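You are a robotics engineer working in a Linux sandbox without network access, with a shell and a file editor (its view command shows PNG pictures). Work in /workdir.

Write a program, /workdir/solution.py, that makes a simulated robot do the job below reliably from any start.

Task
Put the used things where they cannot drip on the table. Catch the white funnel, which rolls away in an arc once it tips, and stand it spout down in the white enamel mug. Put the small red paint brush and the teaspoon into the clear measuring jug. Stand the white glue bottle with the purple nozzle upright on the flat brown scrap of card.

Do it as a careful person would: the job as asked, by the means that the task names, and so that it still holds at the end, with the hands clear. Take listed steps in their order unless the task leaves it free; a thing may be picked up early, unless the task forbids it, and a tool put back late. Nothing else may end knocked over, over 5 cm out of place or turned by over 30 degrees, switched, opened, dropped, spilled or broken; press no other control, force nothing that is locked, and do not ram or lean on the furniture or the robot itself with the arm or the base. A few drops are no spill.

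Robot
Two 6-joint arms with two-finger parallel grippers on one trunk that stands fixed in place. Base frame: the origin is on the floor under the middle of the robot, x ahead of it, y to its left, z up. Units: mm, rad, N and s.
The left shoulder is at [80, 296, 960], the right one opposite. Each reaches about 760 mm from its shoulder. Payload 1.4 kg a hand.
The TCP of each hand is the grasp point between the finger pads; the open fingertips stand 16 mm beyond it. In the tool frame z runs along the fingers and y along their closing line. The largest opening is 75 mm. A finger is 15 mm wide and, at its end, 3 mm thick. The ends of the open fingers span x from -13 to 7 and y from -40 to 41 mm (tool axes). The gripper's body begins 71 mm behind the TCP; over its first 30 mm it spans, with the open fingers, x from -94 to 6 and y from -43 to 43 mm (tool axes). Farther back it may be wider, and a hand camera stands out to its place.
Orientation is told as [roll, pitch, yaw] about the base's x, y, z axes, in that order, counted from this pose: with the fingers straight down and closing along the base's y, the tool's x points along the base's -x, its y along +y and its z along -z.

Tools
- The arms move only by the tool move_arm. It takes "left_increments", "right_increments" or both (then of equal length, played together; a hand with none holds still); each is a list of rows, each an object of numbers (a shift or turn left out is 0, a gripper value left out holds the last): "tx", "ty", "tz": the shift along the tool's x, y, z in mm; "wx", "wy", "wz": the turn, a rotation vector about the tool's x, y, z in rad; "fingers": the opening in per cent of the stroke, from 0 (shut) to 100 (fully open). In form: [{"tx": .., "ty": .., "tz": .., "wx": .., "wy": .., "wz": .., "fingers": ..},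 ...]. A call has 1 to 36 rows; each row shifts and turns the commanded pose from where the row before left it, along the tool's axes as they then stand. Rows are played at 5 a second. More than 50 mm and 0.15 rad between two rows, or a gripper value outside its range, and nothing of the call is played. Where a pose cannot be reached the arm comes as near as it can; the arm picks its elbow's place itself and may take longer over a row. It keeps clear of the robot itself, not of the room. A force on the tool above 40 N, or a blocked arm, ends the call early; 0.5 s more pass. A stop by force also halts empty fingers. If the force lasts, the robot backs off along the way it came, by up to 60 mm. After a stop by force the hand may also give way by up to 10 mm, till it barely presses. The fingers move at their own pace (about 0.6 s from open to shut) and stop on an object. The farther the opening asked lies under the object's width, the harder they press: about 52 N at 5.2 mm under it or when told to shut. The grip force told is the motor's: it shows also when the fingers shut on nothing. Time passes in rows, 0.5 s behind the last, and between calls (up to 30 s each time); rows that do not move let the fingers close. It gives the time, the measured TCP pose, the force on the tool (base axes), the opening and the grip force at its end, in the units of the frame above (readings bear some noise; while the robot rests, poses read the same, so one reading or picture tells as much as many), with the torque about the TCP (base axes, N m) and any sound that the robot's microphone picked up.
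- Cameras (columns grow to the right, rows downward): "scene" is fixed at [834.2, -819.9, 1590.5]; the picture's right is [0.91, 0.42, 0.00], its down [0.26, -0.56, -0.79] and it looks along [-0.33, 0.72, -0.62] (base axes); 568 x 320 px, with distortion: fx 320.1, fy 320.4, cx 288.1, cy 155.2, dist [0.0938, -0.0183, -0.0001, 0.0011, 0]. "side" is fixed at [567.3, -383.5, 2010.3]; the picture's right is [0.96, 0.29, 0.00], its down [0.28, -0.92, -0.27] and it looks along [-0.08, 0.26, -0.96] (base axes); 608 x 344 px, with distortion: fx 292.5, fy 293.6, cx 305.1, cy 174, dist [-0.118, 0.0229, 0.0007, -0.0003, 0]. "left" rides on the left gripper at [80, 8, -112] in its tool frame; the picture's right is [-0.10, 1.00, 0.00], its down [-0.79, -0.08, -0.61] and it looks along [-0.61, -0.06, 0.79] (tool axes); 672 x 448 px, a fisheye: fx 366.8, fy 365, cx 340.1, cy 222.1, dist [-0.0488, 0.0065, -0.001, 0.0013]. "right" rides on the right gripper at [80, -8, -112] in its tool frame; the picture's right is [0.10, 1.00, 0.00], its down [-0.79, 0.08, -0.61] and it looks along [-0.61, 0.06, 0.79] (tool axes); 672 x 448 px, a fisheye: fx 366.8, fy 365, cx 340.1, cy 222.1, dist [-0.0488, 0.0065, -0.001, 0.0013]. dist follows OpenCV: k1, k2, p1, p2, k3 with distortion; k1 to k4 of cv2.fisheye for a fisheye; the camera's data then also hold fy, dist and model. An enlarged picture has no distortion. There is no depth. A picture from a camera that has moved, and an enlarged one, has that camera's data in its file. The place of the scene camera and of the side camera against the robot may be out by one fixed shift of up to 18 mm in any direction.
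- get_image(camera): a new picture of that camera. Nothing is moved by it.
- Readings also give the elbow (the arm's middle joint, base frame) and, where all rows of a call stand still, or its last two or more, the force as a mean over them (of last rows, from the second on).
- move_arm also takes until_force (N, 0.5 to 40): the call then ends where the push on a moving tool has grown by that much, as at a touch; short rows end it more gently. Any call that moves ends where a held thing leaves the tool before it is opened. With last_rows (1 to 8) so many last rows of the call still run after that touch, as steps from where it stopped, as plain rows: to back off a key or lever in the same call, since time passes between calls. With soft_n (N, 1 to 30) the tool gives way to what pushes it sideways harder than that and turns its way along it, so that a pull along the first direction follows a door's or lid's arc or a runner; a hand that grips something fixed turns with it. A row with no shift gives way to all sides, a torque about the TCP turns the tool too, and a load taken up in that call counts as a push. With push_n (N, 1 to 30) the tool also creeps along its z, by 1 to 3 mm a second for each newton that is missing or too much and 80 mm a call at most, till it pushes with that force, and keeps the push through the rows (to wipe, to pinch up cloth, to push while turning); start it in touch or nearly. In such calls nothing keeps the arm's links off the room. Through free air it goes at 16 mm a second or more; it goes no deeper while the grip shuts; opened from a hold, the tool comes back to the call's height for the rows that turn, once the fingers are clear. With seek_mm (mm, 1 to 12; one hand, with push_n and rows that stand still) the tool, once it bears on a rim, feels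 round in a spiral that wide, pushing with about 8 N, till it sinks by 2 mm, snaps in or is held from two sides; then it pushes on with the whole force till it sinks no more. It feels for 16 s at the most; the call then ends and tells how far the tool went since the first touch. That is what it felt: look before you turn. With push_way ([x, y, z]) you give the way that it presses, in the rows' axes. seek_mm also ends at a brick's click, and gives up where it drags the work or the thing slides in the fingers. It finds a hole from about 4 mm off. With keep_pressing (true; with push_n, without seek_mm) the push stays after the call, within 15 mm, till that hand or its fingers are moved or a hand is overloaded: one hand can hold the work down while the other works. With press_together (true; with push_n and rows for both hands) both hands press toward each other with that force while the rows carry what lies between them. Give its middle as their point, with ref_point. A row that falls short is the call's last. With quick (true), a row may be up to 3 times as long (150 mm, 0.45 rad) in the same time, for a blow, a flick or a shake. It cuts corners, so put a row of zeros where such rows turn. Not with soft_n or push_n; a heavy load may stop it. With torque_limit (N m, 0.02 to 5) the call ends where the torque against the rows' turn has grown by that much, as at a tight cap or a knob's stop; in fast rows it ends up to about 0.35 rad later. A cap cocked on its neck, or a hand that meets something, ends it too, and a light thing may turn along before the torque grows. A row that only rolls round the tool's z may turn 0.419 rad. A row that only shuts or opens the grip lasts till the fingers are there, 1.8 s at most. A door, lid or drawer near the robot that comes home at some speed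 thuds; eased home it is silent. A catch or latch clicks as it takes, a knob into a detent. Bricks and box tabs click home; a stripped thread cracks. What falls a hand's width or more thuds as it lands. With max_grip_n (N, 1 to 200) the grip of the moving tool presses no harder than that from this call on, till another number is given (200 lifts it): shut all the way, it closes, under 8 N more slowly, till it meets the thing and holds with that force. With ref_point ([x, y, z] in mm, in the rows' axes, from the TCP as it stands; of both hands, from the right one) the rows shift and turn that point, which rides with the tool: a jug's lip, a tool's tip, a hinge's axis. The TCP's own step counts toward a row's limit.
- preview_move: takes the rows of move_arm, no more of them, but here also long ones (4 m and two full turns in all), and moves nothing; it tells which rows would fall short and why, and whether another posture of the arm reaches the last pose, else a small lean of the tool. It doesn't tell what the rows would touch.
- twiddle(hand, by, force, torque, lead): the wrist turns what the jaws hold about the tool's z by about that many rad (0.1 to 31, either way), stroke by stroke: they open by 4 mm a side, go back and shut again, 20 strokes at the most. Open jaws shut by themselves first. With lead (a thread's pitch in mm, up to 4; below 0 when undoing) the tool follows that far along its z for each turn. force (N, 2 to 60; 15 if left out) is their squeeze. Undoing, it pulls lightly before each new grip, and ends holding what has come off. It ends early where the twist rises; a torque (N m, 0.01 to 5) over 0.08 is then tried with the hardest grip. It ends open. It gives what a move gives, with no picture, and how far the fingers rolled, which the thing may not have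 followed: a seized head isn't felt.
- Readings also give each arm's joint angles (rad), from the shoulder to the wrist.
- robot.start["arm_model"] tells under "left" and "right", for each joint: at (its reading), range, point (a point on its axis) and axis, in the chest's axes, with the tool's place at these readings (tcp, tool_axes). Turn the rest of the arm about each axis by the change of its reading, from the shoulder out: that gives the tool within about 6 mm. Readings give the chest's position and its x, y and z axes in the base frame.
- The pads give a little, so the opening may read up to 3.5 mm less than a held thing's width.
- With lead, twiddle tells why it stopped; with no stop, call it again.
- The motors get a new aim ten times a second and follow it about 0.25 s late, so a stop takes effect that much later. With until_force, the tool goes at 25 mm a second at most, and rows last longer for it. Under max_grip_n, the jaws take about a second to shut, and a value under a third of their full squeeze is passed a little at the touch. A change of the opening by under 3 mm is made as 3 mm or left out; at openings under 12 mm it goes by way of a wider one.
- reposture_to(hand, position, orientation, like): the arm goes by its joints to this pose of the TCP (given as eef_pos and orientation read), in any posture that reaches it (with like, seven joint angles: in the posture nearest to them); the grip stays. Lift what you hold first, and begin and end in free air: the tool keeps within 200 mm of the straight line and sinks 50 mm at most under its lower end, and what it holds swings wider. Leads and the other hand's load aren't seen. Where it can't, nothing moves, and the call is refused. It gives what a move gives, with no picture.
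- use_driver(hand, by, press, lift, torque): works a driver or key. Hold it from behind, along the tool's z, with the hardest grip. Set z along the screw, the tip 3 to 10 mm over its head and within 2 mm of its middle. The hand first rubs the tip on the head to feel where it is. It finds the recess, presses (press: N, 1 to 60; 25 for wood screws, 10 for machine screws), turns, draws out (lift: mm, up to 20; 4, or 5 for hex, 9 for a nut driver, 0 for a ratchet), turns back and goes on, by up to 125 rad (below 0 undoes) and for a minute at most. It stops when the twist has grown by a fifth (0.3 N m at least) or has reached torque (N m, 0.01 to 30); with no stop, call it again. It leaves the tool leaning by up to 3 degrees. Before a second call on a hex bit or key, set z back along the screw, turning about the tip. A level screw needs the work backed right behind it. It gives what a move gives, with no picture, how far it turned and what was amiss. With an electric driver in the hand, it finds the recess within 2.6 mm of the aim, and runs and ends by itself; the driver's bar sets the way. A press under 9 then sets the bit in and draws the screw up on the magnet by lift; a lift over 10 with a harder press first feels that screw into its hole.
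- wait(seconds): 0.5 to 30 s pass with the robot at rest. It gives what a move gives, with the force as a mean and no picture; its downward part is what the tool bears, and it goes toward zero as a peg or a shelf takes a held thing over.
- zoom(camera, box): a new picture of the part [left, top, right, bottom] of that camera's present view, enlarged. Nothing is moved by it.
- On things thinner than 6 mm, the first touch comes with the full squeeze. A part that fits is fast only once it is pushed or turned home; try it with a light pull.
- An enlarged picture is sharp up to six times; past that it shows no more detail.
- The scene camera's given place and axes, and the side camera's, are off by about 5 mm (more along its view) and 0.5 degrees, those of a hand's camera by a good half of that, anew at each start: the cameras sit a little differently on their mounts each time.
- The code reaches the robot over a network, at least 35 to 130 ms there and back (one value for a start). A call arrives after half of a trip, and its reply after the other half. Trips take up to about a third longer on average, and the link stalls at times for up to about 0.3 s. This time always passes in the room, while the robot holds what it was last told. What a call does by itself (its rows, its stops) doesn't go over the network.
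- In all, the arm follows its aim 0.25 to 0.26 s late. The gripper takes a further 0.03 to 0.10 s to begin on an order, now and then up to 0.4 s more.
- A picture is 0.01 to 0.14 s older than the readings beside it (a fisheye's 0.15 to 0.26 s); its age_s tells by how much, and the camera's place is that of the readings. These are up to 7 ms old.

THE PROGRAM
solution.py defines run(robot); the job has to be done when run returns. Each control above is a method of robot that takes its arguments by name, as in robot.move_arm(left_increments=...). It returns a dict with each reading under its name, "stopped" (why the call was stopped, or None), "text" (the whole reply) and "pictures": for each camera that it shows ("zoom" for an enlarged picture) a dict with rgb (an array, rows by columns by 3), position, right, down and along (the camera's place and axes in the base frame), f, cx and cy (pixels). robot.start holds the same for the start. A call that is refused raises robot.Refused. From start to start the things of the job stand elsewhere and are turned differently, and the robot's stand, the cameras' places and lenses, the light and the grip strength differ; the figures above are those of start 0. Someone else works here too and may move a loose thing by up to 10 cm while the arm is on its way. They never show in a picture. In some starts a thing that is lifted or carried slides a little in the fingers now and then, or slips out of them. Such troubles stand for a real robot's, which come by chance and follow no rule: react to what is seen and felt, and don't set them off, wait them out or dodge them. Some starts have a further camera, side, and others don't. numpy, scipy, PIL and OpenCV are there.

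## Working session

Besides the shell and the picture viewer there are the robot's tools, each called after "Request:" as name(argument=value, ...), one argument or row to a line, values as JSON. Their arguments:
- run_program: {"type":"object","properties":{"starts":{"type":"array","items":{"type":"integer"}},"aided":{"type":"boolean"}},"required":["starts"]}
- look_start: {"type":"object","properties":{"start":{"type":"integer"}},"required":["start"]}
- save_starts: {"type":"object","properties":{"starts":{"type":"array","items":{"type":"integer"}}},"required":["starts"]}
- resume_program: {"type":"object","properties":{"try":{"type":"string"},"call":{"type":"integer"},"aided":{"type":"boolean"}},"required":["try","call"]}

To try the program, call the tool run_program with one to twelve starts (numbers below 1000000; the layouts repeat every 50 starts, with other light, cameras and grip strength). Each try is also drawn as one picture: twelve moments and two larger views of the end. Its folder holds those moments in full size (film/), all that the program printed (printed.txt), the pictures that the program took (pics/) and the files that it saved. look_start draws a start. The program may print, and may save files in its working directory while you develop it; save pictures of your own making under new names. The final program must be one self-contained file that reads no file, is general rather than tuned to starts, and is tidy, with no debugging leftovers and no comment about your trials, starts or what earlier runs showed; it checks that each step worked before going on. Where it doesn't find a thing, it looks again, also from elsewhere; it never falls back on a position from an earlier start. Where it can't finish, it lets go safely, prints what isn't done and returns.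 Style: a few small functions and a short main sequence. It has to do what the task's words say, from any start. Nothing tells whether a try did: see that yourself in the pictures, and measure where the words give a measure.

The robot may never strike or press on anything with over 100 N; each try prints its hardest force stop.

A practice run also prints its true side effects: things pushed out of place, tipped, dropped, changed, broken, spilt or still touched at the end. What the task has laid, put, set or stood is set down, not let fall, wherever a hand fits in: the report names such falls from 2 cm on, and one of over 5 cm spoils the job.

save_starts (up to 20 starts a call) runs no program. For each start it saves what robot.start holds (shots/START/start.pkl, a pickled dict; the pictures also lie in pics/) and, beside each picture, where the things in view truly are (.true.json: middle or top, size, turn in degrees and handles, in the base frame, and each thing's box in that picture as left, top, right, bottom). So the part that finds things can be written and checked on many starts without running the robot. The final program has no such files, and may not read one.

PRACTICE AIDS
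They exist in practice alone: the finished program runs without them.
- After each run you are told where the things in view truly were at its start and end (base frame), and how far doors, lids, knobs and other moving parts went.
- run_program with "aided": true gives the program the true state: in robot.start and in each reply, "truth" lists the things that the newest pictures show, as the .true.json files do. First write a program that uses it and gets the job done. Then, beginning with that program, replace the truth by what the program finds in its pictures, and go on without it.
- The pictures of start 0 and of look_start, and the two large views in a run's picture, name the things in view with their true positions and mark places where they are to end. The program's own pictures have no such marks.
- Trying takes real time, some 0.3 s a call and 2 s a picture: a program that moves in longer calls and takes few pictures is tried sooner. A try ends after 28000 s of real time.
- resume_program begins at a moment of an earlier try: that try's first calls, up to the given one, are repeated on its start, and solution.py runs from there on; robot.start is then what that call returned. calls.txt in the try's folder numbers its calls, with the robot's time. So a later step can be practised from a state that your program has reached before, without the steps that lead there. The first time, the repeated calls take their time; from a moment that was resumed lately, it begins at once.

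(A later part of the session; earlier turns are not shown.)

```bash
cd /workdir && sed -n 1010,1510p solution.py
```

```text
            if upright(found.pose) and name != "bottle" and gap(found.pose, old) > 8:
                found = settle(name, found.pose, views)
        if found.match > SEEN:
            self.things[name] = found.pose
            self.first_seen.setdefault(name, (middle(name, found.pose), views))
            for content in self.done:
                if HOME[content] == name:
                    self.things[content] = found.pose @ inv(old) @ self.things[content]
        return found.match > SEEN


# ---------------------------------------------------------------- grips, goals and plans

BACK = shift(z=-55)  # from a grip to where the approach begins and the retreat ends
LIFT = shift(-12, 0, 50)
FINGER_BALLS = 24
ANY = (-np.pi, np.pi)

# hold: the tool's pose in the thing's frame; down and above: the thing's poses in the goal's frame
Plan = namedtuple("Plan", "merit arm name grip goal hold down above")


class Family:
    """Poses with their costs, made from parameters that lie between limits."""
    bend = 0.2  # of a grip: the least bend of the elbow
    sway = pull = 0  # of a goal: how far the thing may be leant and drawn toward the arm as it rises

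    def __init__(self, make, *limits, **facts):
        self.make, (self.low, self.high) = make, np.reshape(limits, (-1, 2)).T
        self.__dict__.update(facts)

    def __call__(self, shares):
        return self.make(*(self.low + np.clip(shares, 0, 1) * (self.high - self.low)).T)


def across(height, azimuth, lean, flip):
    """A pinch across the thing's axis; at lean 0 the fingers point down that axis."""
    return shift(z=height) @ turn("z", azimuth) @ turn("y", lean) @ DOWN @ turn("z", np.pi * (flip > 0))


def by_handle(height, side, lean, flip):
    """A flat handle rolls over unless both fingertips are level."""
    askew = np.interp(abs(np.sin(side)), (0, 0.06, 0.2, 0.6), (0, 2, 35, 50))
    return across(height, side, lean, flip), askew + 3 * abs(lean - 1.5)


def by_spout(height, azimuth, lean, flip):
    return across(height, azimuth, lean, flip), 3 * abs(lean - 2.1)


def by_rim(azimuth, swing, flip):
    wall = turn("z", azimuth) @ shift(52.5, 0, 113) @ turn("y", 0.45) @ turn("x", swing)
    return wall @ DOWN @ turn("z", np.pi / 2 * np.sign(flip)), 8 * abs(swing)


def by_body(height, lean, flip):
    return across(height, 0, lean, flip), 0.1 * height - 8


def by_cap(azimuth, lean, flip):
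    return across(141, azimuth, lean, flip), 15


SHUT = Family(None, opening=0, width=0)
SPOUT = Family(by_spout, (24, 30), ANY, (1.6, 2.7), (-1, 1), opening=60, width=(7, 21))
RIM = Family(by_rim, (0.7, 5.6), (-0.6, 0.6), (-1, 1), opening=42, width=(1.5, 14))
GRIPS = {
    "funnel": [RIM, SPOUT],
    "brush": [Family(by_handle, (146, 152), (-0.4, 0.4), (0.85, 2.3), (-1, 1), opening=50, width=(15, 29))],
    "spoon": [Family(by_handle, (100, 122), (face - 0.4, face + 0.4), (0.85, 2.3), (-1, 1), opening=32, width=(1, 12))
              for face in (0, np.pi)],
    "bottle": [Family(by_body, (75, 94), (-1.6, 1.6), (-1, 1), opening=75, width=(32, 48), bend=0.55),
               Family(by_cap, ANY, (0.5, 1.6), (-1, 1), opening=70, width=(22, 34), bend=0.55)],
}


def stood(x, y, z, azimuth, lean, spin):
    return shift(x, y, z) @ turn("z", azimuth) @ turn("y", lean) @ turn("z", spin)


def in_mug(azimuth, lean, spin):
    return stood(0, 0, 7, azimuth, lean, spin), 0


def in_jug(x, y, z, azimuth, lean, spin):
    return stood(x, y, z, azimuth, lean, spin), 0.4 * (z - 8) + np.maximum(z - 20, 0)


def against_far_wall(offset, z, azimuth, lean, spin):
    pose, cost = in_jug(offset * np.cos(azimuth), offset * np.sin(azimuth), z, azimuth, lean, spin)
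    return pose, cost + 3 * abs(azimuth) + 0.15 * (25 - offset) + 4 * abs(np.sin(spin))


def on_card(x, y, spin):
    return inv(RESTS["card"][0][0]) @ stood(x, y, 3, 0, 0, spin), 0.3 * abs(x) + 0.6 * abs(y)


GOALS = {
    "funnel": Family(in_mug, ANY, (0, 0.06), ANY, base="mug", rise=92, sway=0.7),
    "brush": Family(against_far_wall, (-25, 25), (8, 30), (-2, 2), (0.12, 0.45), ANY, base="jug", rise=158, sway=0.6),
    "spoon": Family(in_jug, (-36, 36), (-36, 36), (8, 36), ANY, (0, 0.6), ANY, base="jug", rise=158, sway=0.6),
    "bottle": Family(on_card, (-18, 18), (-12, 12), ANY, base="card", rise=60, sway=0.1, pull=40),
}


def offered(taker):
    """The funnel in the air between the arms, its mouth toward the taker."""
    def make(x, y, z, azimuth, lean, spin):
        side = SIDE[taker.hand]
        return stood(x, side * y, z, side * azimuth, lean, spin), 8 * abs(azimuth - 2.3) + 8 * abs(lean - 1.4)
    return Family(make, (440, 520), (-70, 10), (1080, 1180), (1.9, 2.6), (1.0, 1.8), ANY, base=None, rise=0)


def handy(name, giver, taker, tried):
    """On the table before the taker, in line with its reach and away from the places already tried."""
    def make(x, y, z, yaw, way, spin):
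        dx, dy, way = x - 60, y - 300 * SIDE[taker.hand], (way > 0) * (len(RESTS[name]) - 1)
        askew = abs(np.cos(yaw - np.arctan2(dy, dx) + np.pi / 2 * (name == "bottle"))) * (name != "funnel")
        rests = np.array([rest for rest, _ in RESTS[name]])
        cost = 30 * askew + 0.15 * abs(np.hypot(dx, dy) - 430) + 25 * way * (name != "spoon") + 1.5 * (z - 1)
        cost += 8 * (giver is not taker) + sum(30 * np.exp(-(np.hypot(x - a, y - b) / 80) ** 2) for a, b, _ in tried)
        return on_table(x, y, yaw) @ shift(z=z) @ rests[way] @ turn("z", spin * (name == "funnel")), cost
    return Family(make, (430, 560), (-360, 360), (1, 22), ANY, (-1, 1), ANY, base=None, rise=50)


def frame(cell, goal):
    """The frame in which a goal is given; how a round vessel is turned doesn't count."""
    pose = cell.things[goal.base] if goal.base else shift()
    return shift(*pose[:3, 3]) if upright(pose) else pose


def above_table(tool):
    """Draw tool poses back till the fingertips are no lower than the table."""
    tips = apply(tool, vec([7, 7, -8, -8], [6, -6, 6, -6], 16))[..., 2].min(-1)
    return tool @ shift(z=-np.minimum(np.maximum(TABLE - tips, 0) / np.maximum(-tool[..., 2, 2], 0.3), 16))


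def raised(arm, thing, goal, share):
    """A thing's poses lifted from a goal, with a share of the lean and the pull toward the arm that it allows."""
    x, y, z = thing[:, :3, 3].T
    pivot = shift(x, y, z) @ turn("z", np.arctan2(y - 300 * SIDE[arm.hand], x - 60))
    return pivot @ shift(-share * goal.pull, 0, goal.rise) @ turn("y", -share * goal.sway) @ inv(pivot) @ thing


def within_wall(down, above):
    """Whether a long thing stays inside the jug's wall all the way down."""
    axis = apply(between(down, above, np.linspace(0, 0.8, 5)), vec(0, 0, np.arange(0, 150, 14)))
    return ((axis[..., 2] > 150) | (norm(axis[..., :2]) < 54)).all((0, 2))


def safety(grip, empty, laden, tool, hover, load=None):
    """How much room, in mm, an arm has: laden between these tool poses and hover, empty on the way straight back."""
    way = between(tool, hover, np.linspace(0, 1, 4))
    q = inverse(laden.arm.hand, np.concatenate([way, [tool, tool @ BACK]]))
    room = np.minimum(100 * joint_room(q - laden.arm.offset, grip.bend).min(0), 16)
    for space, part, opening in ((empty, q[4:], grip.opening), (laden, q[:4], np.mean(grip.width))):
        good = room > 2
        room[good] = np.minimum(room[good], space.hand_room(part[:, good], opening, FINGER_BALLS, 14).min(0) + 2)
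    if load is not None:
        good = room > 2
        room[good] = np.minimum(room[good], 1.5 * laden.gaps(apply(way[:, good], load[good]), 1, 11).min((0, 2)))
    return room - 30 * (~good)


def plan(cell, arm, name, grip, goal):
    """The best way to take a thing, unless it is held already, and to bring it to a goal. No way has merit -inf."""
    pose, base, count = cell.where(name), frame(cell, goal), len(grip.low)
    here, there = Space(arm, cell.cloud(arm)), Space(arm, cell.cloud(arm, name))

    def weigh(x):
        (hold, cost), (down, extra) = grip(x[:, :count]), goal(x[:, count:-1])
        room, share = np.full((2, len(x)), 16.0), np.clip(x[:, -1], 0, 1)
        if arm.thing:
            hold, cost = np.array([arm.hold] * len(x)), 0
        else:
            tool = above_table(pose @ hold)
            hold, room[0] = inv(pose) @ tool, safety(grip, here, there, tool, LIFT @ tool)
        above, good = raised(arm, base @ down, goal, share), room[0] > 2
        if goal.base == "jug":
            good &= within_wall(down, inv(base) @ above)
        room[1] = -200
        room[1, good] = safety(grip, there, there, (base @ down @ hold)[good], (above @ hold)[good],
                               apply(inv(hold[good]), SPARSE[name]))
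        cost = cost + extra + 5 * share * goal.sway
        merit = (room + 2 * np.minimum(room - 9, 0) + 3 * np.minimum(room - 5, 0)).sum(0) - cost
        return merit, room.min(0), hold, down, inv(base) @ above

    x = evolve(lambda x: weigh(x)[0], RNG.uniform(size=(2500, count + len(goal.low) + 1)), 0.18, 20, 160, 16, 0.83)[0]
    merit, room, *poses = (column[0] for column in weigh(x[None]))
    return Plan(merit if room > 3 else -np.inf, arm, name, grip, goal, *poses)


def choose(cell, name, to_table=False):
    """A plan that brings a thing to its place; else one that hands it over, or lays it where it is easier to take."""
    near, holder = cell.arms["left" if cell.things[HOME[name]][1, 3] > 0 else "right"], cell.holder(name)
    taker, tried = cell.other(near) if name == "funnel" else near, cell.laid[name]
    ways = [(holder, holder.grip)] if holder else list(product(cell.arms.values(), GRIPS[name]))
    stages = [[(arm, grip, GOALS[name]) for arm, grip in ways],
              [(arm, grip, offered(near)) for arm, grip in ways if grip is SPOUT and arm is not near],
              [(arm, grip, handy(name, arm, taker, tried)) for arm, grip in ways]]
    job = Plan(-np.inf, *[None] * 7)
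    for options in stages[2 * to_table:]:
        job = best([job] + [plan(cell, arm, name, grip, goal) for arm, grip, goal in options])
        if job.merit > 8 - 12 * len(tried) - 8 * bool(holder):
            break
    if job.merit == -np.inf:
        raise Trouble(f"no way to move the {name}")
    return job


def plan_rake(cell, arm, name):
    """Tool poses between which shut fingertips, pressed on a flat thing, draw it toward the arm."""
    def make(station, swerve, tilt, roll):
        x, y, _ = apply(cell.things[name], vec(0, 0, station)).T
        spot = on_table(x, y, np.arctan2(y - 300 * SIDE[arm.hand], x - 60) + swerve)
        tool = spot @ shift(20, 0, 2) @ turn("y", -tilt) @ DOWN @ turn("z", roll) @ shift(z=-16)
        room = safety(SHUT, space, space, tool, end := spot @ shift(-100) @ inv(spot) @ tool)
        return np.where(room > 3, 100, 0) + room - 0.15 * abs(station - 70) - 8 * (tilt + abs(swerve)), tool, end

    space, strokes = Space(arm, cell.cloud(arm, name)), Family(make, (20, 135), (-0.9, 0.9), (0.2, 1.15), (-2, 2))
    x, merit = evolve(lambda x: strokes(x)[0], RNG.uniform(size=(1500, 4)), 0.18, 15, 120, 12, 0.8)
    if merit < 50:
        raise Trouble(f"the {name} lies out of reach")
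    return [poses[0] for poses in strokes(x[None])[1:]]


# ---------------------------------------------------------------- steps

# How far a held thing may be from where it was last seen, in tool axes: if it has kept still, and if it has slid.
STEADY, SLID = (2.5, 1.5, 2.5, 0.015, 0.025, 0.015), (7, 2, 7, 0.03, 0.15, 0.03)
PRESS = 5  # how far below the table the fingertips aim for the thin spoon
LEANS = {"funnel": [(-10, 0.3)], "brush": [(-36, 0.57), (-10, 0.42), (20, 0.22)], "spoon": [(-40, 0.72), (-5, 0.42)]}


def around(*poses):
    return np.vstack([pose[:3, 3] + 120 * BALL for pose in poses])


def own_view(arm, views):
    return next(view for view in views if view.camera == arm.hand)


def check_hold(cell, arm, views):
    """See that the thing is still held, and how it now sits between the fingers."""
    if not arm.holding():
        raise Trouble(f"the {arm.thing} is no longer held")
    if arm.thing == "bottle" and arm.width() < 37:  # it narrows upward, so the opening tells how far it has slid
        arm.hold = shift(z=max(np.interp(arm.width(), (27, 37), (129, 109)) - arm.hold[2, 3], 0)) @ arm.hold
    own = own_view(arm, views)
    if not own.charted:
        sags = (0, 12, 24) if arm.thing == "bottle" else (0,)
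        change = displacement(arm.thing, cell.where(arm.thing), charted(views), sags).pose
        arm.trim, own.pose = change @ arm.trim, change @ own.pose
    tool, views = arm.pose(), [view for view in views if view.charted or view is own]
    found = fit(arm.thing, tool @ inv(arm.hold), views, tool, STEADY)
    for pivot in (0, 0.15, -0.15, 0.4, -0.4, 0.7, -0.7):
        if found.match < SURE or not pivot:
            other = fit(arm.thing, tool @ turn("y", pivot) @ inv(arm.hold), views, tool, SLID)
            doubt = 0.06 + 0.2 * abs(pivot) + 0.4 * max(0.55 - other.match, 0)
            found = best([found, other._replace(match=other.match - doubt)])
    if found.match > 0.25:
        arm.hold = inv(found.pose) @ tool


def sight(cell, arm, name):
    """Where a thing is that the arm is about to take. If the chart can't trim the arm, the thing does."""
    views, giver = cell.look(around(cell.where(name))), cell.other(arm)
    if giver.thing:
        check_hold(cell, giver, views)
    seen, own = giver.thing or cell.locate(name, views), own_view(arm, views)
    found = displacement(name, cell.where(name), [own])
    if not seen and not found.match:
        del cell.things[name]
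        raise Trouble(f"the {name} is not to be seen")
    if not own.charted:
        arm.trim = inv(found.pose) @ arm.trim
    return cell.where(name)


def take(cell, job):
    """Approach the thing in two stages with a look after each, and close the fingers on it."""
    arm, planned = job.arm, cell.where(job.name) @ job.hold
    arm.fingers(job.grip.opening)
    cell.travel(arm, inverse(arm.hand, planned @ BACK))
    arm.grip = job.grip
    for short, within in ((22, 4), (6, 2)):
        pose = sight(cell, arm, job.name)
        tool = above_table(pose @ job.hold)
        if gap(tool, planned) > 15:
            raise Trouble(f"the {job.name} has moved")
        arm.reach(tool @ shift(z=-short), 50, within, 2)
    arm.reach(shift(z=-PRESS * (job.name == "spoon")) @ tool, 30, 2)
    arm.fingers(0)
    if not job.grip.width[0] < arm.width() < job.grip.width[1]:
        raise Trouble(f"the fingers missed the {job.name}")
    hold = inv(pose) @ arm.pose()
    arm.thing, arm.hold = job.name, hold @ shift(y=(inv(hold) @ job.hold)[1, 3])


def rake(cell, name):
    """Draw a flat thing nearer that lies where no grip gets at it."""
    arm = cell.arms["left" if middle(name, cell.things[name])[1] > 0 else "right"]
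    tool, end = plan_rake(cell, arm, name)
    arm.fingers(0)
    cell.travel(arm, inverse(arm.hand, LIFT @ tool))
    arm.grip = SHUT
    sight(cell, arm, name)
    arm.reach(tool, 40)
    for pose in between(tool, end, np.array([0.3, 0.6, 1])):
        arm.nudge(pose, 40)
    let_go(arm)


def pick_up(cell, name):
    try:
        job = choose(cell, name)
    except Trouble:
        if HOME[name] == "jug":
            rake(cell, name)
        raise
    take(cell, job)
    job.arm.reach(LIFT @ job.arm.pose())


def check_way(cell, job, pose):
    """Look at the held thing and its goal. Returns the tool pose that now brings it to a pose in the goal's frame."""
    views = cell.look(around(job.arm.pose(), frame(cell, job.goal) @ job.down))
    check_hold(cell, job.arm, views)
    if job.goal.base:
        load = apply(cell.where(job.name), SPARSE[job.name])
        for view in views:
            view.hide(load, np.full(len(load), 8.0))
        cell.locate(job.goal.base, views)
    return frame(cell, job.goal) @ pose @ job.arm.hold


def carry(cell, name, to_table=False):
    """Bring the held thing above its next goal, anew whenever the goal or the hold turns out to have changed."""
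    arm = cell.holder(name)
    check_hold(cell, arm, cell.look(around(arm.pose())))
    for _ in range(4):
        job = choose(cell, name, to_table)
        planned = frame(cell, job.goal) @ job.above @ job.hold
        cell.travel(arm, inverse(arm.hand, planned))
        arm.reach(planned)
        if gap(check_way(cell, job, job.above), planned) < 12:
            return job
    raise Trouble(f"the {name} does not keep still")


def let_go(arm):
    """Open the fingers, lift them off whatever they may touch, and draw back along them."""
    grip, arm.grip, arm.thing = arm.grip, None, None
    arm.fingers(grip.opening)
    lifted = shift(z=8) @ arm.pose()
    arm.slide(arm.solve(lifted))
    arm.slide(arm.solve(lifted @ BACK))


def set_down(cell, job):
    """Lower the thing, rest its weight and let go. Outside the deep jug there is a last look just before it lands."""
    arm, hover, tool = job.arm, job.arm.aimed_joints(), frame(cell, job.goal) @ job.down @ job.arm.hold
    try:
        above = frame(cell, job.goal) @ job.above @ arm.hold
        arm.reach(above)
        arm.reach(between(tool, above, 20 / job.goal.rise))
        if job.goal.base != "jug":
            planned, tool = tool, check_way(cell, job, job.down)
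            if gap(tool, planned) > 25:
                raise Trouble(f"the {job.name} or its goal has moved")
    except Trouble:
        arm.slide(hover)
        if job.goal.base == "jug":
            give_up(cell, job.name)
        raise
    arm.nudge(shift(z=6) @ tool, 30)
    arm.nudge(tool, 30)
    if job.goal.base != "jug":
        arm.slide(arm.solve(shift(z=-3) @ tool), 30)
    cell.things[job.name] = landed(job.name, frame(cell, job.goal) @ job.down)
    let_go(arm)
    cell.park(arm)


def hand_over(cell, giver):
    """The other arm takes the offered funnel by its rim."""
    job = plan(cell, cell.other(giver), giver.thing, RIM, GOALS[giver.thing])
    if job.merit == -np.inf:
        raise Trouble(f"no way to hand the {job.name} over")
    take(cell, job)
    let_go(giver)
    cell.park(giver)


def in_place(cell, name, lost=False):
    """Whether a thing that has left the hand is seen in its place. One that may be lost is looked for from all sides."""
    home = cell.things[HOME[name]]
    views = charted(cell.survey() if lost else cell.look(around(home)))
    if name == "bottle":
        if not cell.locate(name, views):
            return False
        foot = (RESTS["card"][0][0] @ inv(home) @ cell.things[name])[:2, 3]
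        return upright(cell.things[name]) and (abs(foot) < (45, 28)).all()
    poses = [home @ turn("z", azimuth) @ stood(x, 0, 5, 0, lean, 0)
             for azimuth in np.arange(12) * np.pi / 6 for x, lean in LEANS[name]]
    found = best(fit(name, pose, views, pose @ shift(z=80), (9, 9, 4, 0.12, 0.12, 0.4)) for pose in poses)
    if found.match < SURE:
        stray = cell.seek(name, views if lost else charted(cell.look()))
        if stray.match > SURE and not lost:
            return in_place(cell, name, lost=True)
        if stray.match > max(found.match, SEEN) and lost:
            cell.things[name] = stray.pose
            return False
    if found.match > 0.2:
        cell.things[name] = found.pose
        return True
    return False


def free_hands(cell):
    """Open and park the hands that hold nothing, and look for what has slipped out of them."""
    for arm in cell.arms.values():
        if arm.thing and arm.reply[arm.hand + "_grasp_force"] < 20:
            arm.fingers(0)
        if not arm.holding():
            name = arm.thing
            over_home = name and norm(cell.where(name)[:2, 3] - cell.things[HOME[name]][:2, 3]) < 120
            cell.things.pop(name, None)
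            if arm.grip:
                let_go(arm)
            cell.park(arm)
            if over_home and in_place(cell, name, lost=True):
                cell.done.add(name)


def update(cell, name):
    """Find the things again: from where the arms are parked, else from all sides."""
    def enough(views, radius):
        return needed <= {thing for thing in cell.loose() if cell.locate(thing, views, radius)}

    needed = {name, HOME[name]}
    if not (needed <= set(cell.things) and enough(cell.look(), NEARBY) or enough(cell.survey(), FAR)):
        raise Trouble(f"the {name} or the {HOME[name]} is not to be seen")


def deliver(cell, name):
    """One go at a thing: to its place, into the other hand, or to where it is easier to take."""
    free_hands(cell)
    if name in cell.done:
        return
    if not cell.holder(name):
        update(cell, name)
        pick_up(cell, name)
    job = carry(cell, name)
    if not job.goal.rise:
        return hand_over(cell, job.arm)
    set_down(cell, job)
    if job.goal is not GOALS[name]:
        cell.laid[name].append(middle(name, cell.things[name]))
    elif in_place(cell, name):
        cell.done.add(name)


def give_up(cell, name):
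    """Lay a thing that can't be delivered as it is held on a free part of the table."""
    free_hands(cell)
    if cell.holder(name):
        set_down(cell, carry(cell, name, to_table=True))


def put_down(cell, name):
    """As the last resort, lower a thing straight down and let go."""
    arm = cell.holder(name)
    if arm:
        cell.things[name] = landed(name, cell.where(name))
        try:
            arm.slide(arm.solve(cell.things[name] @ arm.hold), 40)
        finally:
            let_go(arm)
    free_hands(cell)


def attempt(step, cell, *arguments):
    """Do a step; if it goes wrong, tell why and leave it to the next one to look afresh."""
    try:
        step(cell, *arguments)
    except (Trouble, cell.robot.Refused) as trouble:
        print(step.__name__, *arguments, "-", trouble)


def run(robot):
    cell = Cell(robot)
    attempt(Cell.raise_arms, cell)
    for name in HOME:
        for step in [deliver] * 14 + [give_up] * 2 + [put_down]:
            if name not in cell.done:
                attempt(step, cell, name)
    for name in HOME:
        if name not in cell.done:
            print(f"Not done: the {name} is not in its place.")
```

Request:
run_program(
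  starts=[6120,6121,6122,6123,6124],
)

```text
start 6120: the program ran to its end; ended at 596 s after 565 calls; force stops 0; side effects: none; picture: runs/047_start6120/film.png
truly, at the start (base frame, mm): funnel middle [601.0, 56.0, 942.0], turned 54.0 degrees; enamel mug middle [573.0, 349.0, 920.0], turned -40.0 degrees; paint brush middle [449.0, -314.0, 887.0], turned 65.0 degrees; measuring jug middle [682.0, -201.0, 952.0], turned 20.0 degrees; teaspoon middle [454.0, 67.0, 887.0], turned -112.0 degrees; glue bottle middle [443.0, 389.0, 967.0], turned -129.0 degrees; scrap card middle [729.0, 190.0, 881.0], turned -90.0 degrees; sanding block middle [480.0, -550.0, 895.0], turned -90.0 degrees
truly, at the end (base frame, mm): funnel middle [557.0, 351.0, 946.0], turned -120.0 degrees; enamel mug middle [573.0, 349.0, 920.0], turned -40.0 degrees; paint brush middle [704.0, -201.0, 970.0], turned -178.0 degrees; measuring jug middle [682.0, -201.0, 952.0], turned 20.0 degrees; teaspoon middle [677.0, -218.0, 942.0], turned 167.0 degrees; glue bottle middle [728.0, 190.0, 970.0], turned 176.0 degrees; scrap card middle [729.0, 190.0, 881.0], turned -90.0 degrees; sanding block middle [480.0, -550.0, 895.0], turned -90.0 degrees
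truly, parts that move: cooler latch turns from 0 (shut) to 90 (open) degrees: -0 at the start, -0 to -0 on the way, -0 at the end; tool case clasp turns from 0 (shut) to 75 (open) degrees: 0 at the start, 0 to 0 on the way, 0 at the end; cooler lid turns from 0 (shut) to 100 (open) degrees: -0 at the start, -0 to -0 on the way, -0 at the end; drain end carrying handle turns from 0 (shut) to 168 (open) degrees: -0 at the start, -0 to -0 on the way, -0 at the end
deliver spoon - the spoon has moved

start 6121: the program ran to its end; ended at 625 s after 579 calls; force stops 0; side effects: none; picture: runs/047_start6121/film.png
truly, at the start (base frame, mm): funnel middle [602.0, 54.0, 942.0], turned -81.0 degrees; enamel mug middle [628.0, 320.0, 920.0], turned 36.0 degrees; paint brush middle [446.0, -417.0, 887.0], turned -102.0 degrees; measuring jug middle [663.0, -241.0, 952.0], turned 25.0 degrees; teaspoon middle [583.0, -74.0, 887.0], turned -172.0 degrees; glue bottle middle [470.0, 151.0, 967.0], turned 136.0 degrees; scrap card middle [729.0, 90.0, 881.0], turned -90.0 degrees; sanding block middle [480.0, -650.0, 895.0], turned -90.0 degrees
truly, at the end (base frame, mm): funnel middle [624.0, 320.0, 946.0], turned 43.0 degrees; enamel mug middle [628.0, 320.0, 920.0], turned 36.0 degrees; paint brush middle [686.0, -248.0, 970.0], turned 178.0 degrees; measuring jug middle [663.0, -241.0, 952.0], turned 25.0 degrees; teaspoon middle [649.0, -252.0, 944.0], turned 174.0 degrees; glue bottle middle [732.0, 90.0, 970.0], turned 161.0 degrees; scrap card middle [729.0, 90.0, 881.0], turned -90.0 degrees
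truly, parts that move: cooler latch turns from 0 (shut) to 90 (open) degrees: -0 at the start, -0 to -0 on the way, -0 at the end; tool case clasp turns from 0 (shut) to 75 (open) degrees: 0 at the start, 0 to 0 on the way, 0 at the end; plain end carrying handle turns from 0 (shut) to 168 (open) degrees: -0 at the start, -0 to -0 on the way, -0 at the end; tool case lid turns from 0 (shut) to 105 (open) degrees: -0 at the start, -0 to -0 on the way, -0 at the end; cooler lid turns from 0 (shut) to 100 (open) degrees: -0 at the start, -0 to -0 on the way, -0 at the end; drain end carrying handle turns from 0 (shut) to 168 (open) degrees: -0 at the start, -0 to -0 on the way, -0 at the end
deliver spoon - the fingers missed the spoon

start 6122: the program ran to its end; ended at 765 s after 662 calls; force stops 0; side effects: none; picture: runs/047_start6122/film.png
truly, at the start (base frame, mm): funnel middle [596.0, 83.0, 942.0], turned -30.0 degrees; enamel mug middle [625.0, 317.0, 920.0], turned 149.0 degrees; paint brush middle [451.0, -278.0, 887.0], turned 126.0 degrees; measuring jug middle [713.0, -337.0, 952.0], turned 119.0 degrees; teaspoon middle [455.0, -95.0, 887.0], turned 51.0 degrees; glue bottle middle [487.0, 213.0, 967.0], turned -26.0 degrees; scrap card middle [729.0, 40.0, 881.0], turned -90.0 degrees; sanding block middle [480.0, -700.0, 895.0], turned -90.0 degrees
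truly, at the end (base frame, mm): funnel middle [645.0, 318.0, 946.0], turned 48.0 degrees; enamel mug middle [625.0, 317.0, 920.0], turned 149.0 degrees; paint brush middle [761.0, -360.0, 971.0], turned 174.0 degrees; measuring jug middle [713.0, -337.0, 952.0], turned 119.0 degrees; teaspoon middle [739.0, -352.0, 951.0], turned 178.0 degrees; glue bottle middle [717.0, 41.0, 970.0], turned -22.0 degrees; scrap card middle [729.0, 40.0, 881.0], turned -90.0 degrees
truly, parts that move: cooler latch turns from 0 (shut) to 90 (open) degrees: -0 at the start, -0 to -0 on the way, -0 at the end; tool case clasp turns from 0 (shut) to 75 (open) degrees: 0 at the start, 0 to 0 on the way, 0 at the end; plain end carrying handle turns from 0 (shut) to 168 (open) degrees: -0 at the start, -0 to -0 on the way, -0 at the end; tool case lid turns from 0 (shut) to 105 (open) degrees: -0 at the start, -0 to -0 on the way, -0 at the end; cooler lid turns from 0 (shut) to 100 (open) degrees: -0 at the start, -0 to -0 on the way, -0 at the end; drain end carrying handle turns from 0 (shut) to 168 (open) degrees: -0 at the start, -0 to -0 on the way, -0 at the end
deliver spoon - the right arm stopped: stopped in row 8 (right hand): the held thing left the tool; the commanded pose is now the measured one
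deliver spoon - the right arm stopped: stopped in row 18 (right hand): the held thing left the tool; the commanded pose is now the measured one
deliver spoon - something is in the way of the right arm

start 6123: the program ran to its end; ended at 522 s after 491 calls; force stops 0; side effects: none; picture: runs/047_start6123/film.png
truly, at the start (base frame, mm): funnel middle [575.0, -95.0, 942.0], turned -103.0 degrees; enamel mug middle [608.0, 300.0, 920.0], turned -97.0 degrees; paint brush middle [442.0, -420.0, 887.0], turned -66.0 degrees; measuring jug middle [676.0, -268.0, 952.0], turned -178.0 degrees; teaspoon middle [481.0, -233.0, 887.0], turned 173.0 degrees; glue bottle middle [476.0, 222.0, 967.0], turned 70.0 degrees; scrap card middle [729.0, 90.0, 881.0], turned -90.0 degrees; sanding block middle [480.0, -650.0, 895.0], turned -90.0 degrees
truly, at the end (base frame, mm): funnel middle [613.0, 307.0, 948.0], turned -29.0 degrees; enamel mug middle [608.0, 300.0, 920.0], turned -97.0 degrees; paint brush middle [729.0, -265.0, 969.0], turned -173.0 degrees; measuring jug middle [676.0, -268.0, 952.0], turned -178.0 degrees; teaspoon middle [702.0, -275.0, 941.0], turned 162.0 degrees; glue bottle middle [728.0, 89.0, 970.0], turned 64.0 degrees; scrap card middle [729.0, 90.0, 881.0], turned -90.0 degrees
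truly, parts that move: cooler latch turns from 0 (shut) to 90 (open) degrees: -0 at the start, -0 to -0 on the way, -0 at the end; tool case clasp turns from 0 (shut) to 75 (open) degrees: 0 at the start, 0 to 0 on the way, 0 at the end; plain end carrying handle turns from 0 (shut) to 168 (open) degrees: -0 at the start, -0 to -0 on the way, -0 at the end; tool case lid turns from 0 (shut) to 105 (open) degrees: -0 at the start, -0 to -0 on the way, -0 at the end; cooler lid turns from 0 (shut) to 100 (open) degrees: -0 at the start, -0 to -0 on the way, -0 at the end; drain end carrying handle turns from 0 (shut) to 168 (open) degrees: -0 at the start, -0 to -0 on the way, -0 at the end

start 6124: the program ran to its end; ended at 1518 s after 1121 calls; force stops 0; side effects: jug tipped; jug was pushed out of place; picture: runs/047_start6124/film.png
truly, at the start (base frame, mm): funnel middle [534.0, 40.0, 942.0], turned -115.0 degrees; enamel mug middle [559.0, 310.0, 920.0], turned -58.0 degrees; paint brush middle [427.0, -250.0, 887.0], turned -3.0 degrees; measuring jug middle [527.0, -372.0, 952.0], turned 175.0 degrees; teaspoon middle [399.0, -81.0, 887.0], turned 103.0 degrees; glue bottle middle [358.0, 257.0, 967.0], turned 91.0 degrees; scrap card middle [679.0, 90.0, 881.0], turned -90.0 degrees; sanding block middle [430.0, -650.0, 895.0], turned -90.0 degrees
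truly, at the end (base frame, mm): funnel middle [544.0, 332.0, 946.0], turned 117.0 degrees; enamel mug middle [559.0, 310.0, 920.0], turned -58.0 degrees; paint brush middle [530.0, -290.0, 892.0], turned -107.0 degrees; measuring jug middle [507.0, -307.0, 928.0], turned 162.0 degrees; teaspoon middle [477.0, -191.0, 887.0], turned 167.0 degrees; glue bottle middle [676.0, 92.0, 970.0], turned 95.0 degrees; scrap card middle [679.0, 90.0, 881.0], turned -90.0 degrees; sanding block middle [430.0, -650.0, 895.0], turned -90.0 degrees
truly, parts that move: cooler latch turns from 0 (shut) to 90 (open) degrees: -0 at the start, -0 to -0 on the way, -0 at the end; tool case clasp turns from 0 (shut) to 75 (open) degrees: 0 at the start, 0 to 0 on the way, 0 at the end; tool case lid turns from 0 (shut) to 105 (open) degrees: -0 at the start, -0 to -0 on the way, -0 at the end; plain end carrying handle turns from 0 (shut) to 168 (open) degrees: -0 at the start, -0 to -0 on the way, -0 at the end; cooler lid turns from 0 (shut) to 100 (open) degrees: -0 at the start, -0 to -0 on the way, -0 at the end; drain end carrying handle turns from 0 (shut) to 168 (open) degrees: -0 at the start, -0 to -0 on the way, -0 at the end
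deliver spoon - the spoon has moved
deliver spoon - the right arm stopped: stopped in row 20 (right hand): the held thing left the tool; the commanded pose is now the measured one
deliver spoon - the spoon or the jug is not to be seen
deliver spoon - the spoon or the jug is not to be seen
deliver spoon - the spoon or the jug is not to be seen
deliver spoon - the spoon or the jug is not to be seen
deliver spoon - the spoon or the jug is not to be seen
deliver spoon - the spoon or the jug is not to be seen
deliver spoon - the spoon or the jug is not to be seen
deliver spoon - the spoon or the jug is not to be seen
deliver spoon - the spoon or the jug is not to be seen
deliver spoon - the spoon or the jug is not to be seen
deliver spoon - the spoon or the jug is not to be seen
deliver spoon - the spoon or the jug is not to be seen
Not done: the spoon is not in its place.
```

View /workdir/runs/047_start6124/film.png

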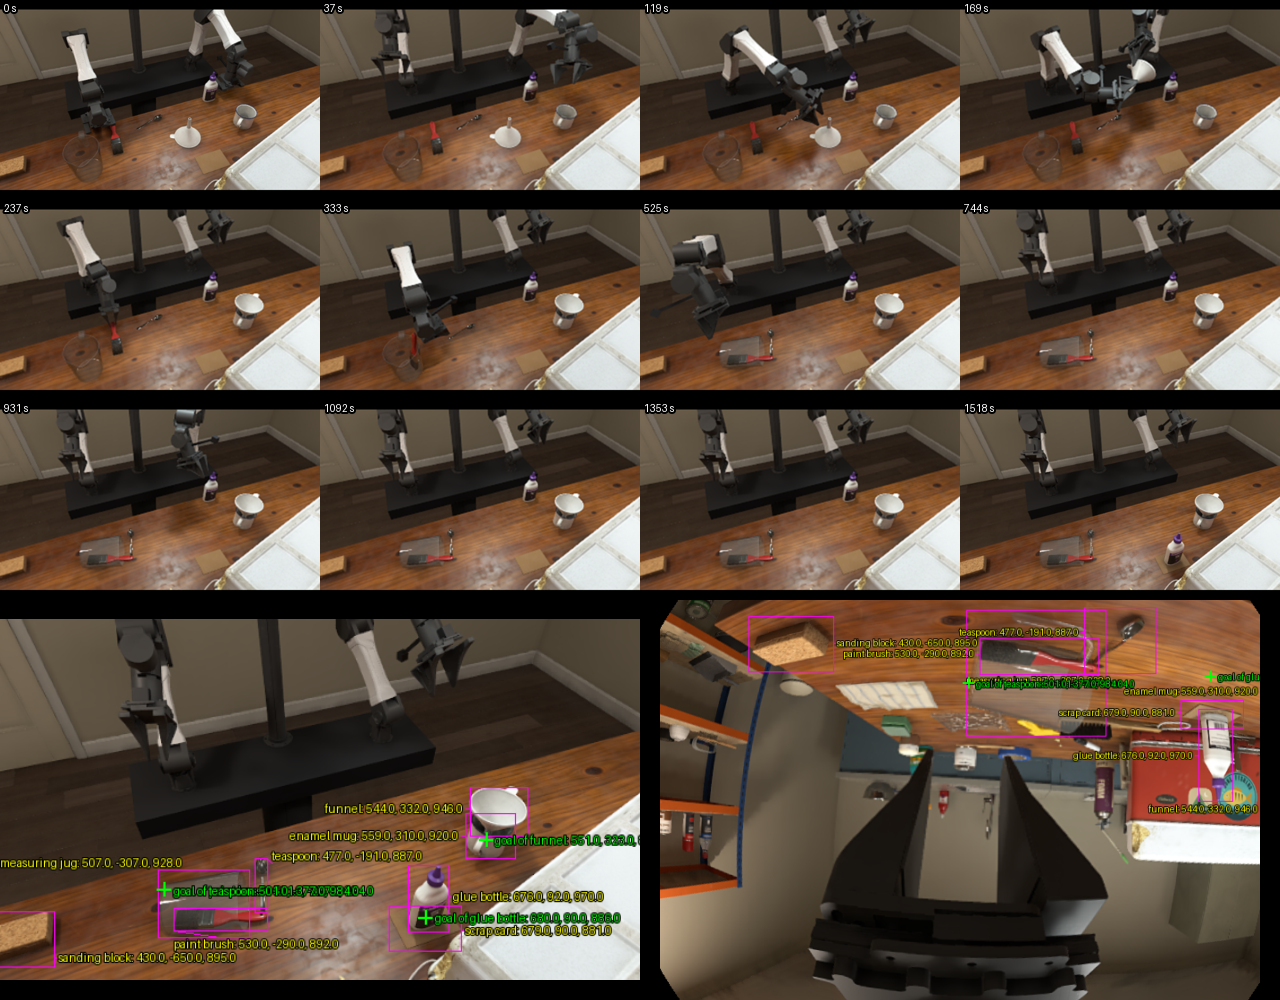

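```bash
cd /workdir/runs/047_start6124 && ls | head -30 && ls pics | wc -l && grep -n "left the tool\|stopped" calls.txt | head; sed -n 1,5p calls.txt; wc -l calls.txt
```

```text
calls.txt
film
film.png
pics
printed.txt
solution.py
1248
1 2.0 s move_arm
2 4.8 s move_arm
3 5.9 s move_arm
4 7.9 s move_arm
5 10.6 s move_arm
1121 calls.txt
```

```bash
cd /workdir/runs/047_start6124 && awk '$2>290 && $2<480' calls.txt | awk '{printf "%s:%s:%s ", $1,$2,substr($4,1,4)}' | fold -w 200; echo; ls pics | grep png | sed -n 120,215p | tr '\n' ' '; cat pics/$(ls pics | grep json | sed -n 150p)
```

```text
237:290.6:wait 238:290.7:get_ 239:290.9:zoom 240:291.0:zoom 241:291.1:zoom 242:291.2:zoom 243:291.3:zoom 244:291.4:zoom 245:291.5:zoom 246:291.6:zoom 247:291.6:zoom 248:291.7:zoom 249:291.8:zoom 250:2
91.9:zoom 251:298.3:move 252:303.1:move 253:304.3:wait 254:304.4:get_ 255:305.6:wait 256:305.7:get_ 257:305.9:zoom 258:306.0:zoom 259:312.0:move 260:313.1:move 261:315.1:move 262:319.8:move 263:320.9:
wait 264:320.9:get_ 265:322.1:wait 266:322.2:get_ 267:322.4:zoom 268:322.5:zoom 269:322.6:zoom 270:322.7:zoom 271:322.8:zoom 272:322.9:zoom 273:323.0:zoom 274:323.1:zoom 275:323.2:zoom 276:323.2:zoom 
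277:323.3:zoom 278:323.4:zoom 279:328.8:move 280:333.3:move 281:334.3:wait 282:334.4:get_ 283:335.6:wait 284:335.7:get_ 285:335.9:zoom 286:336.0:zoom 287:337.9:move 288:338.9:wait 289:339.0:get_ 290:3
40.2:wait 291:340.3:get_ 292:340.5:zoom 293:340.6:zoom 294:341.8:move 295:343.0:move 296:344.2:move 297:345.2:move 298:347.2:move 299:348.5:move 300:349.6:wait 301:349.7:get_ 302:350.9:wait 303:351.0:
get_ 304:351.2:zoom 305:351.3:zoom 306:356.4:move 307:360.2:move 308:361.4:move 309:362.5:wait 310:362.6:get_ 311:363.8:wait 312:363.9:get_ 313:364.1:zoom 314:364.2:zoom 315:364.2:zoom 316:370.5:move 
317:371.5:move 318:372.6:move 319:374.8:move 320:378.4:move 321:378.5:zoom 322:378.6:zoom 323:378.6:zoom 324:378.7:zoom 325:378.8:zoom 326:378.9:zoom 327:379.0:zoom 328:379.1:zoom 329:379.2:zoom 330:3
79.3:zoom 331:379.4:zoom 332:379.5:zoom 333:386.7:move 334:387.8:wait 335:387.8:get_ 336:391.0:move 337:392.1:wait 338:392.1:get_ 339:396.9:move 340:398.0:wait 341:398.1:get_ 342:403.4:move 343:404.5:
wait 344:404.6:get_ 345:406.8:move 346:407.9:wait 347:407.9:get_ 348:413.9:move 349:420.9:move 350:422.0:wait 351:422.1:get_ 352:425.1:move 353:426.1:wait 354:426.2:get_ 355:431.0:move 356:432.1:wait 
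357:432.1:get_ 358:437.5:move 359:438.6:wait 360:438.6:get_ 361:440.8:move 362:441.9:wait 363:442.0:get_ 364:448.0:move 365:471.4:wait 366:471.5:get_ 367:472.7:wait 368:472.8:get_ 369:473.0:zoom 370:4
73.1:zoom 371:473.2:zoom 372:473.3:zoom 373:473.4:zoom 374:473.4:zoom 375:473.6:zoom 376:473.6:zoom 377:473.7:zoom 378:473.8:zoom 379:473.9:zoom 380:474.0:zoom 381:478.7:zoom 382:478.8:zoom 383:478.9:
zoom 384:479.0:zoom 385:479.1:zoom 386:479.1:zoom 387:479.2:zoom 388:479.3:zoom 389:479.4:zoom 390:479.5:zoom 391:479.6:zoom 392:479.7:zoom 
1147_zoom.png 1155_left.png 1157_right.png 1158_zoom.png 1159_zoom.png 115_left.png 1160_zoom.png 1176_left.png 1178_right.png 1179_zoom.png 1180_zoom.png 118_right.png 119_zoom.png 120_zoom.png 134_left.png 136_right.png 137_zoom.png 138_zoom.png 143_left.png 145_right.png 146_zoom.png 147_zoom.png 148_zoom.png 153_left.png 156_right.png 157_zoom.png 158_zoom.png 159_zoom.png 169_left.png 171_right.png 172_zoom.png 173_zoom.png 175_left.png 177_right.png 178_zoom.png 179_zoom.png 180_zoom.png 181_zoom.png 182_zoom.png 183_zoom.png 184_zoom.png 185_zoom.png 186_zoom.png 187_zoom.png 188_zoom.png 189_zoom.png 194_left.png 196_right.png 197_zoom.png 198_zoom.png 201_left.png 203_right.png 204_zoom.png 205_zoom.png 214_left.png 216_right.png 217_zoom.png 218_zoom.png 224_left.png 226_right.png 227_zoom.png 228_zoom.png 229_zoom.png 242_left.png 244_right.png 245_zoom.png 246_zoom.png 249_left.png 251_right.png 252_zoom.png 253_zoom.png 254_zoom.png 255_zoom.png 256_zoom.png 257_zoom.png 258_zoom.png 259_zoom.png 260_zoom.png 261_zoom.png 262_zoom.png 263_zoom.png 265_left.png 267_right.png 268_zoom.png 269_zoom.png 270_zoom.png 271_zoom.png 272_zoom.png 273_zoom.png 274_zoom.png 275_zoom.png 276_zoom.png 277_zoom.png 278_zoom.png 279_zoom.png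 284_left.png {"position": [528.5, 58.9, 2023.7], "right": [-0.702, 0.7121, 0.0], "down": [0.7032, 0.6932, -0.1581], "along": [-0.1126, -0.111, -0.9874], "f": 957.4, "cx": 157.4, "cy": -172.7, "age_s": 0.038}
```

```bash
cd /workdir && cat dev/hooks.py; cat build.sh; cat dev/ed.py; ls dev
```

```text
# ================= development hooks (not part of the final program)
import pickle as _pk, time as _tm, traceback as _tb
_LOGF=open('log.txt','w'); _N=[0]; _CELL=[None]; _TRUTH={}; _T0=_tm.time()
_NAMES={'funnel':'funnel','mug':'enamel mug','jug':'measuring jug','bottle':'glue bottle','brush':'paint brush','spoon':'teaspoon','card':'scrap card'}
def _fmt(x):
    if isinstance(x,np.ndarray): return '['+' '.join('%.1f'%v if abs(v)<100 else '%.0f'%v for v in x.ravel())+']'
    if isinstance(x,float): return '%.2f'%x
    return str(x)
def LOG(*a):
    c=_CELL[0]; t=max(x.reply['t'] for x in c.arms.values()) if c else 0
    print('%4.0f %4.0f'%(t,_tm.time()-_T0),*map(_fmt,a),file=_LOGF,flush=True)
def _centre(name,pose):
    p=SHAPES[name]; return apply(pose,((p.min(0)+p.max(0))/2)[None])[0]
def _vs(name,pose):
    t=_TRUTH.get(_NAMES[name])
    if not t: return ''
    return 'err '+_fmt(_centre(name,pose)-np.array(t['centre']))+' true tilt %s yaw %s low %.0f'%(t['tilt'],t['yaw'],t['foot_top_z'][0]-880)
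class _Robot:
    def __init__(s,r): s._r=r; s.start=r.start; s.Refused=r.Refused
    def __getattr__(s,k):
        f=getattr(s._r,k)
        def g(**kw):
            r=f(**kw); t=r.get('truth') if k in('zoom','get_image') else None
            if t: _TRUTH.update({x['name']:x for x in (t['things'] if isinstance(t,dict) else t)})
            if k=='move_arm':
                for key in r:
                    if 'sound' in key or 'heard' in key: LOG('   SOUND',key,r[key])
            return r
        return g
def _dump(views,tag):
    c=_CELL[0]; _N[0]+=1
    vs=[{**{k:v for k,v in x.__dict__.items() if k not in('cues','rgb','clear')},'jpg':cv2.imencode('.jpg',x.rgb,[1,96,cv2.IMWRITE_JPEG_SAMPLING_FACTOR,cv2.IMWRITE_JPEG_SAMPLING_FACTOR_444])[1],'png':cv2.imencode('.png',np.clip(x.clear,0,FAR).astype(np.uint16))[1]} for x in views]
    _pk.dump(dict(tag=tag,views=vs,truth=dict(_TRUTH),things=dict(c.things),done=set(c.done),built=None if c.built is None else np.packbits(c.built),arms={h:dict(pose=a.pose(),joints=a.joints(),offset=a.offset,mount=a.mount,thing=a.thing,hold=a.hold,width=a.width()) for h,a in c.arms.items()}),open('look%03d.pkl'%_N[0],'wb'))
def _wrap(owner,key,after=None,before=None):
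    f=getattr(owner,key) if isinstance(owner,type) else owner[key]
    def g(*a,**k):
        m=before(*a,**k) if before else None
        try: r=f(*a,**k)
        except Trouble as e:
            if not getattr(e,'told',0): LOG('!! TROUBLE in',key,':',e); e.told=1
            raise
        if after: after(m,r,*a,**k)
        return r
    if isinstance(owner,type): setattr(owner,key,g)
    else: owner[key]=g
_G=globals()
_wrap(Cell,'__init__',lambda m,r,c,robot:_CELL.__setitem__(0,c))
def _a_look(m,r,c,*a):
    tag=[f.name for f in _tb.extract_stack() if f.name not in('g','_a_look','<lambda>')][-2:]
    _dump(r,tag); LOG('  look',_N[0],*tag,len(r),*[('%s %s'%(h[0],_fmt(x.pose()[:3,3]-forward(h,x.joints())[:3,3])) if v.charted else h[0]+' --') for (h,x),v in zip(c.arms.items(),r)])
_wrap(Cell,'look',_a_look,lambda *a:_TRUTH.clear())
def _a_built(m,r,c):
    if _TEST.get('only') and not _TEST.get('seen'):
        _TEST['seen']=1
        for n in PARTS:
            if n!='block': c.locate(n,r)
        if 'funnel' not in _TEST['only']:
            f=c.things['funnel']; _TEST['ghost']=apply(c.things['mug']@shift(z=7),SHAPES['funnel']); c.fixtures=np.vstack([c.fixtures,_TEST['ghost']])
    _dump(r,['survey']); LOG('survey dumped',_N[0],len(r),'uncharted',len(r)-len(charted(r)))
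_wrap(Cell,'survey',_a_built)
_LAST=[]
_wrap(_G,'fit_resting',lambda m,r,*a:_LAST.append(r))
def _b_loc(c,n,v,*a): _LAST.clear(); return c.things.get(n)
def _a_loc(old,r,c,n,v,*a):
    if not r: return LOG('   locate',n,'UNSEEN',*[float(f.match) for f in _LAST[:1]],'best %.2f'%max(f.match for f in _LAST))
    ms=[f.match for f in _LAST if f.pose is c.things[n]]; far=[f.match for f in _LAST if norm(middle(n,f.pose)-middle(n,c.things[n]))>25]
    LOG('   locate',n,float(ms[0]),'first %.2f false %.2f'%(_LAST[0].match,max(far,default=0)) if len(_LAST)>1 else '','moved %.1f'%norm(middle(n,old)-middle(n,c.things[n])) if old is not None else middle(n,c.things[n]),_vs(n,c.things[n]))
_wrap(Cell,'locate',_a_loc,_b_loc)
_FITS=[]
_wrap(_G,'fit',lambda m,r,*a,**k:_FITS.append(r))
def _b_hold(c,a,v): _FITS.clear(); return a.hold
def _a_hold(old,r,c,a,v):
    d=to_six(inv(a.hold)@old); LOG('   hold',a.thing,'w',float(a.width()),'m',' '.join('%.2f'%f.match for f in _FITS),'change',d[:3],np.degrees(d[3:]),_vs(a.thing,c.where(a.thing)),'est tilt %.0f'%np.degrees(np.arccos(np.clip(c.where(a.thing)[2,2],-1,1))))
_wrap(_G,'check_hold',_a_hold,_b_hold)
_wrap(_G,'displacement',lambda m,r,n,p,v,*x:(LOG('   displ',*[x.camera for x in v][:3],float(_FITS[-2].match),float(_FITS[-1].match),r.pose[:3,3]),_FITS.clear()))
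def _a_plan(m,r,c,*a):
    if r.merit>-np.inf: LOG(' plan',r.name,r.arm.hand,r.grip.make.__name__,r.goal.base or r.goal.rise,float(r.merit),'tool z',(c.where(r.name)@r.hold)[:3,2],(frame(c,r.goal)@r.down@r.hold)[:3,2],'down',(frame(c,r.goal)@r.down)[:3,3],(frame(c,r.goal)@r.down)[:3,2])
_wrap(_G,'plan',_a_plan)
_wrap(Arm,'reach',lambda m,r,a,goal,*x:LOG('    reach',a.hand[0],goal[:3,3]-a.pose()[:3,3],'gap %.1f'%gap(goal,a.pose()),'bias',np.degrees(a.aimed_joints()-a.joints())))
_wrap(Arm,'fingers',lambda m,r,a,o:LOG('    fingers',a.hand[0],o,float(a.width())))
_wrap(Arm,'heed'); _wrap(Space,'route',lambda m,r,*a:LOG('    route',len(r)))
for _k in ('rake','take','pick_up','give_up','put_down','carry','set_down','hand_over','let_go','deliver','choose'):
    _wrap(_G,_k,None,lambda *a,_k=_k,**k:LOG(_k.upper(),*[x for x in a if isinstance(x,str)],*[(x.arm.hand,x.grip.make.__name__,x.goal.base) for x in a if isinstance(x,Plan)]))
def _a_in(m,r,c,n,*x,**k): LOG('IN_PLACE',n,r,'unknown') if n not in c.things else LOG('IN_PLACE',n,r,'best %.2f'%max([f.match for f in _FITS if f.pose is c.things[n]] or [0]),_vs(n,c.things[n]),'est tilt %.0f'%np.degrees(np.arccos(np.clip(c.things[n][2,2],-1,1))))
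_wrap(_G,'in_place',_a_in,lambda *a,**k:_FITS.clear())
_run=run
import os as _os, json as _js
_TEST=_js.load(open('/workdir/dev/test.json')).get(_os.getcwd().split('start')[-1],{}) if _os.path.exists('/workdir/dev/test.json') else {}
_send=Arm.send
def _ENDX(a,rows):
    p=a.command
    for r in rows: p=p@from_six([r.get(k,0) for k in ('tx','ty','tz','wx','wy','wz')])
    return p[0,3]
def _drop_send(a,rows,end):
    d=_TEST.get('drop')
    if d and a.thing==d[0] and a.grip.make.__name__==d[1] and len(rows)>8 and 'carry' in [f.name for f in _tb.extract_stack()] and (len(d)<4 or _ENDX(a,rows)>d[3]):
        _TEST.pop('drop'); k=int(len(rows)*d[2]); _send(a,rows[:k]+[{'fingers':70}],end); LOG('FORCED DROP at',a.pose()[:3,3])
        a.command=read_pose(a.reply,a.hand); raise Trouble('forced drop')
    return _send(a,rows,end)
Arm.send=_drop_send
def run(robot):
    LOG(str(_TEST))
    if _TEST.get('only'):
        for n in list(HOME):
            if n not in _TEST['only']: HOME.pop(n)
    if 'left' not in robot.start.get('pictures',{}):
        robot.start['pictures']={}
        for c in ('left','right','scene','side'):
            try: robot.start['pictures'].update(robot.get_image(camera=c)['pictures'])
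            except robot.Refused: pass
    if _TEST.get('noside'): robot.start['pictures'].pop('side',None)
    try: _run(_Robot(robot))
    except BaseException: LOG(_tb.format_exc()); raise
    import resource; LOG('END rss MB',resource.getrusage(0).ru_maxrss//1024)
#!/bin/sh
cd /workdir; if [ "$1" = final ]; then cat src/*.py > solution.py; else cat src/*.py dev/hooks.py > solution.py; fi; python -m py_compile solution.py && rm -rf __pycache__
def sub(path, old, new):
    path='/workdir/'+{'A':'src/a_base.py','B':'src/b_views.py','C':'src/c_shapes.py','S':'src/c_sight.py','D':'src/d_motion.py','E':'src/e_cell.py','G':'src/g_plans.py','H':'src/h_skills.py','K':'dev/hooks.py'}[path]
    s=open(path).read(); assert s.count(old)==1,(path,old,s.count(old)); open(path,'w').write(s.replace(old,new))
__pycache__
cam.py
ed.py
hooks.py
kin.py
lib.py
looks.py
main_aided.py
main_survey.py
mkcache.py
my.png
reg.py
sheet.py
summ.py
t_b.py
t_balls.py
t_c.py
t_crop.py
t_fit.py
t_flip.py
t_fused.py
t_handy.py
t_height.py
t_hold.py
t_hull.py
t_in.py
t_k.py
t_model.py
t_opt.py
t_over.py
t_plan.py
t_q.py
t_rank.py
t_rank2.py
t_route.py
t_s.py
t_seek.py
t_seek2.py
t_settle.py
t_shape.py
t_shape2.py
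t_shots.py
t_show.py
t_spin.py
t_x.py
test.json
x_spoon.py
```

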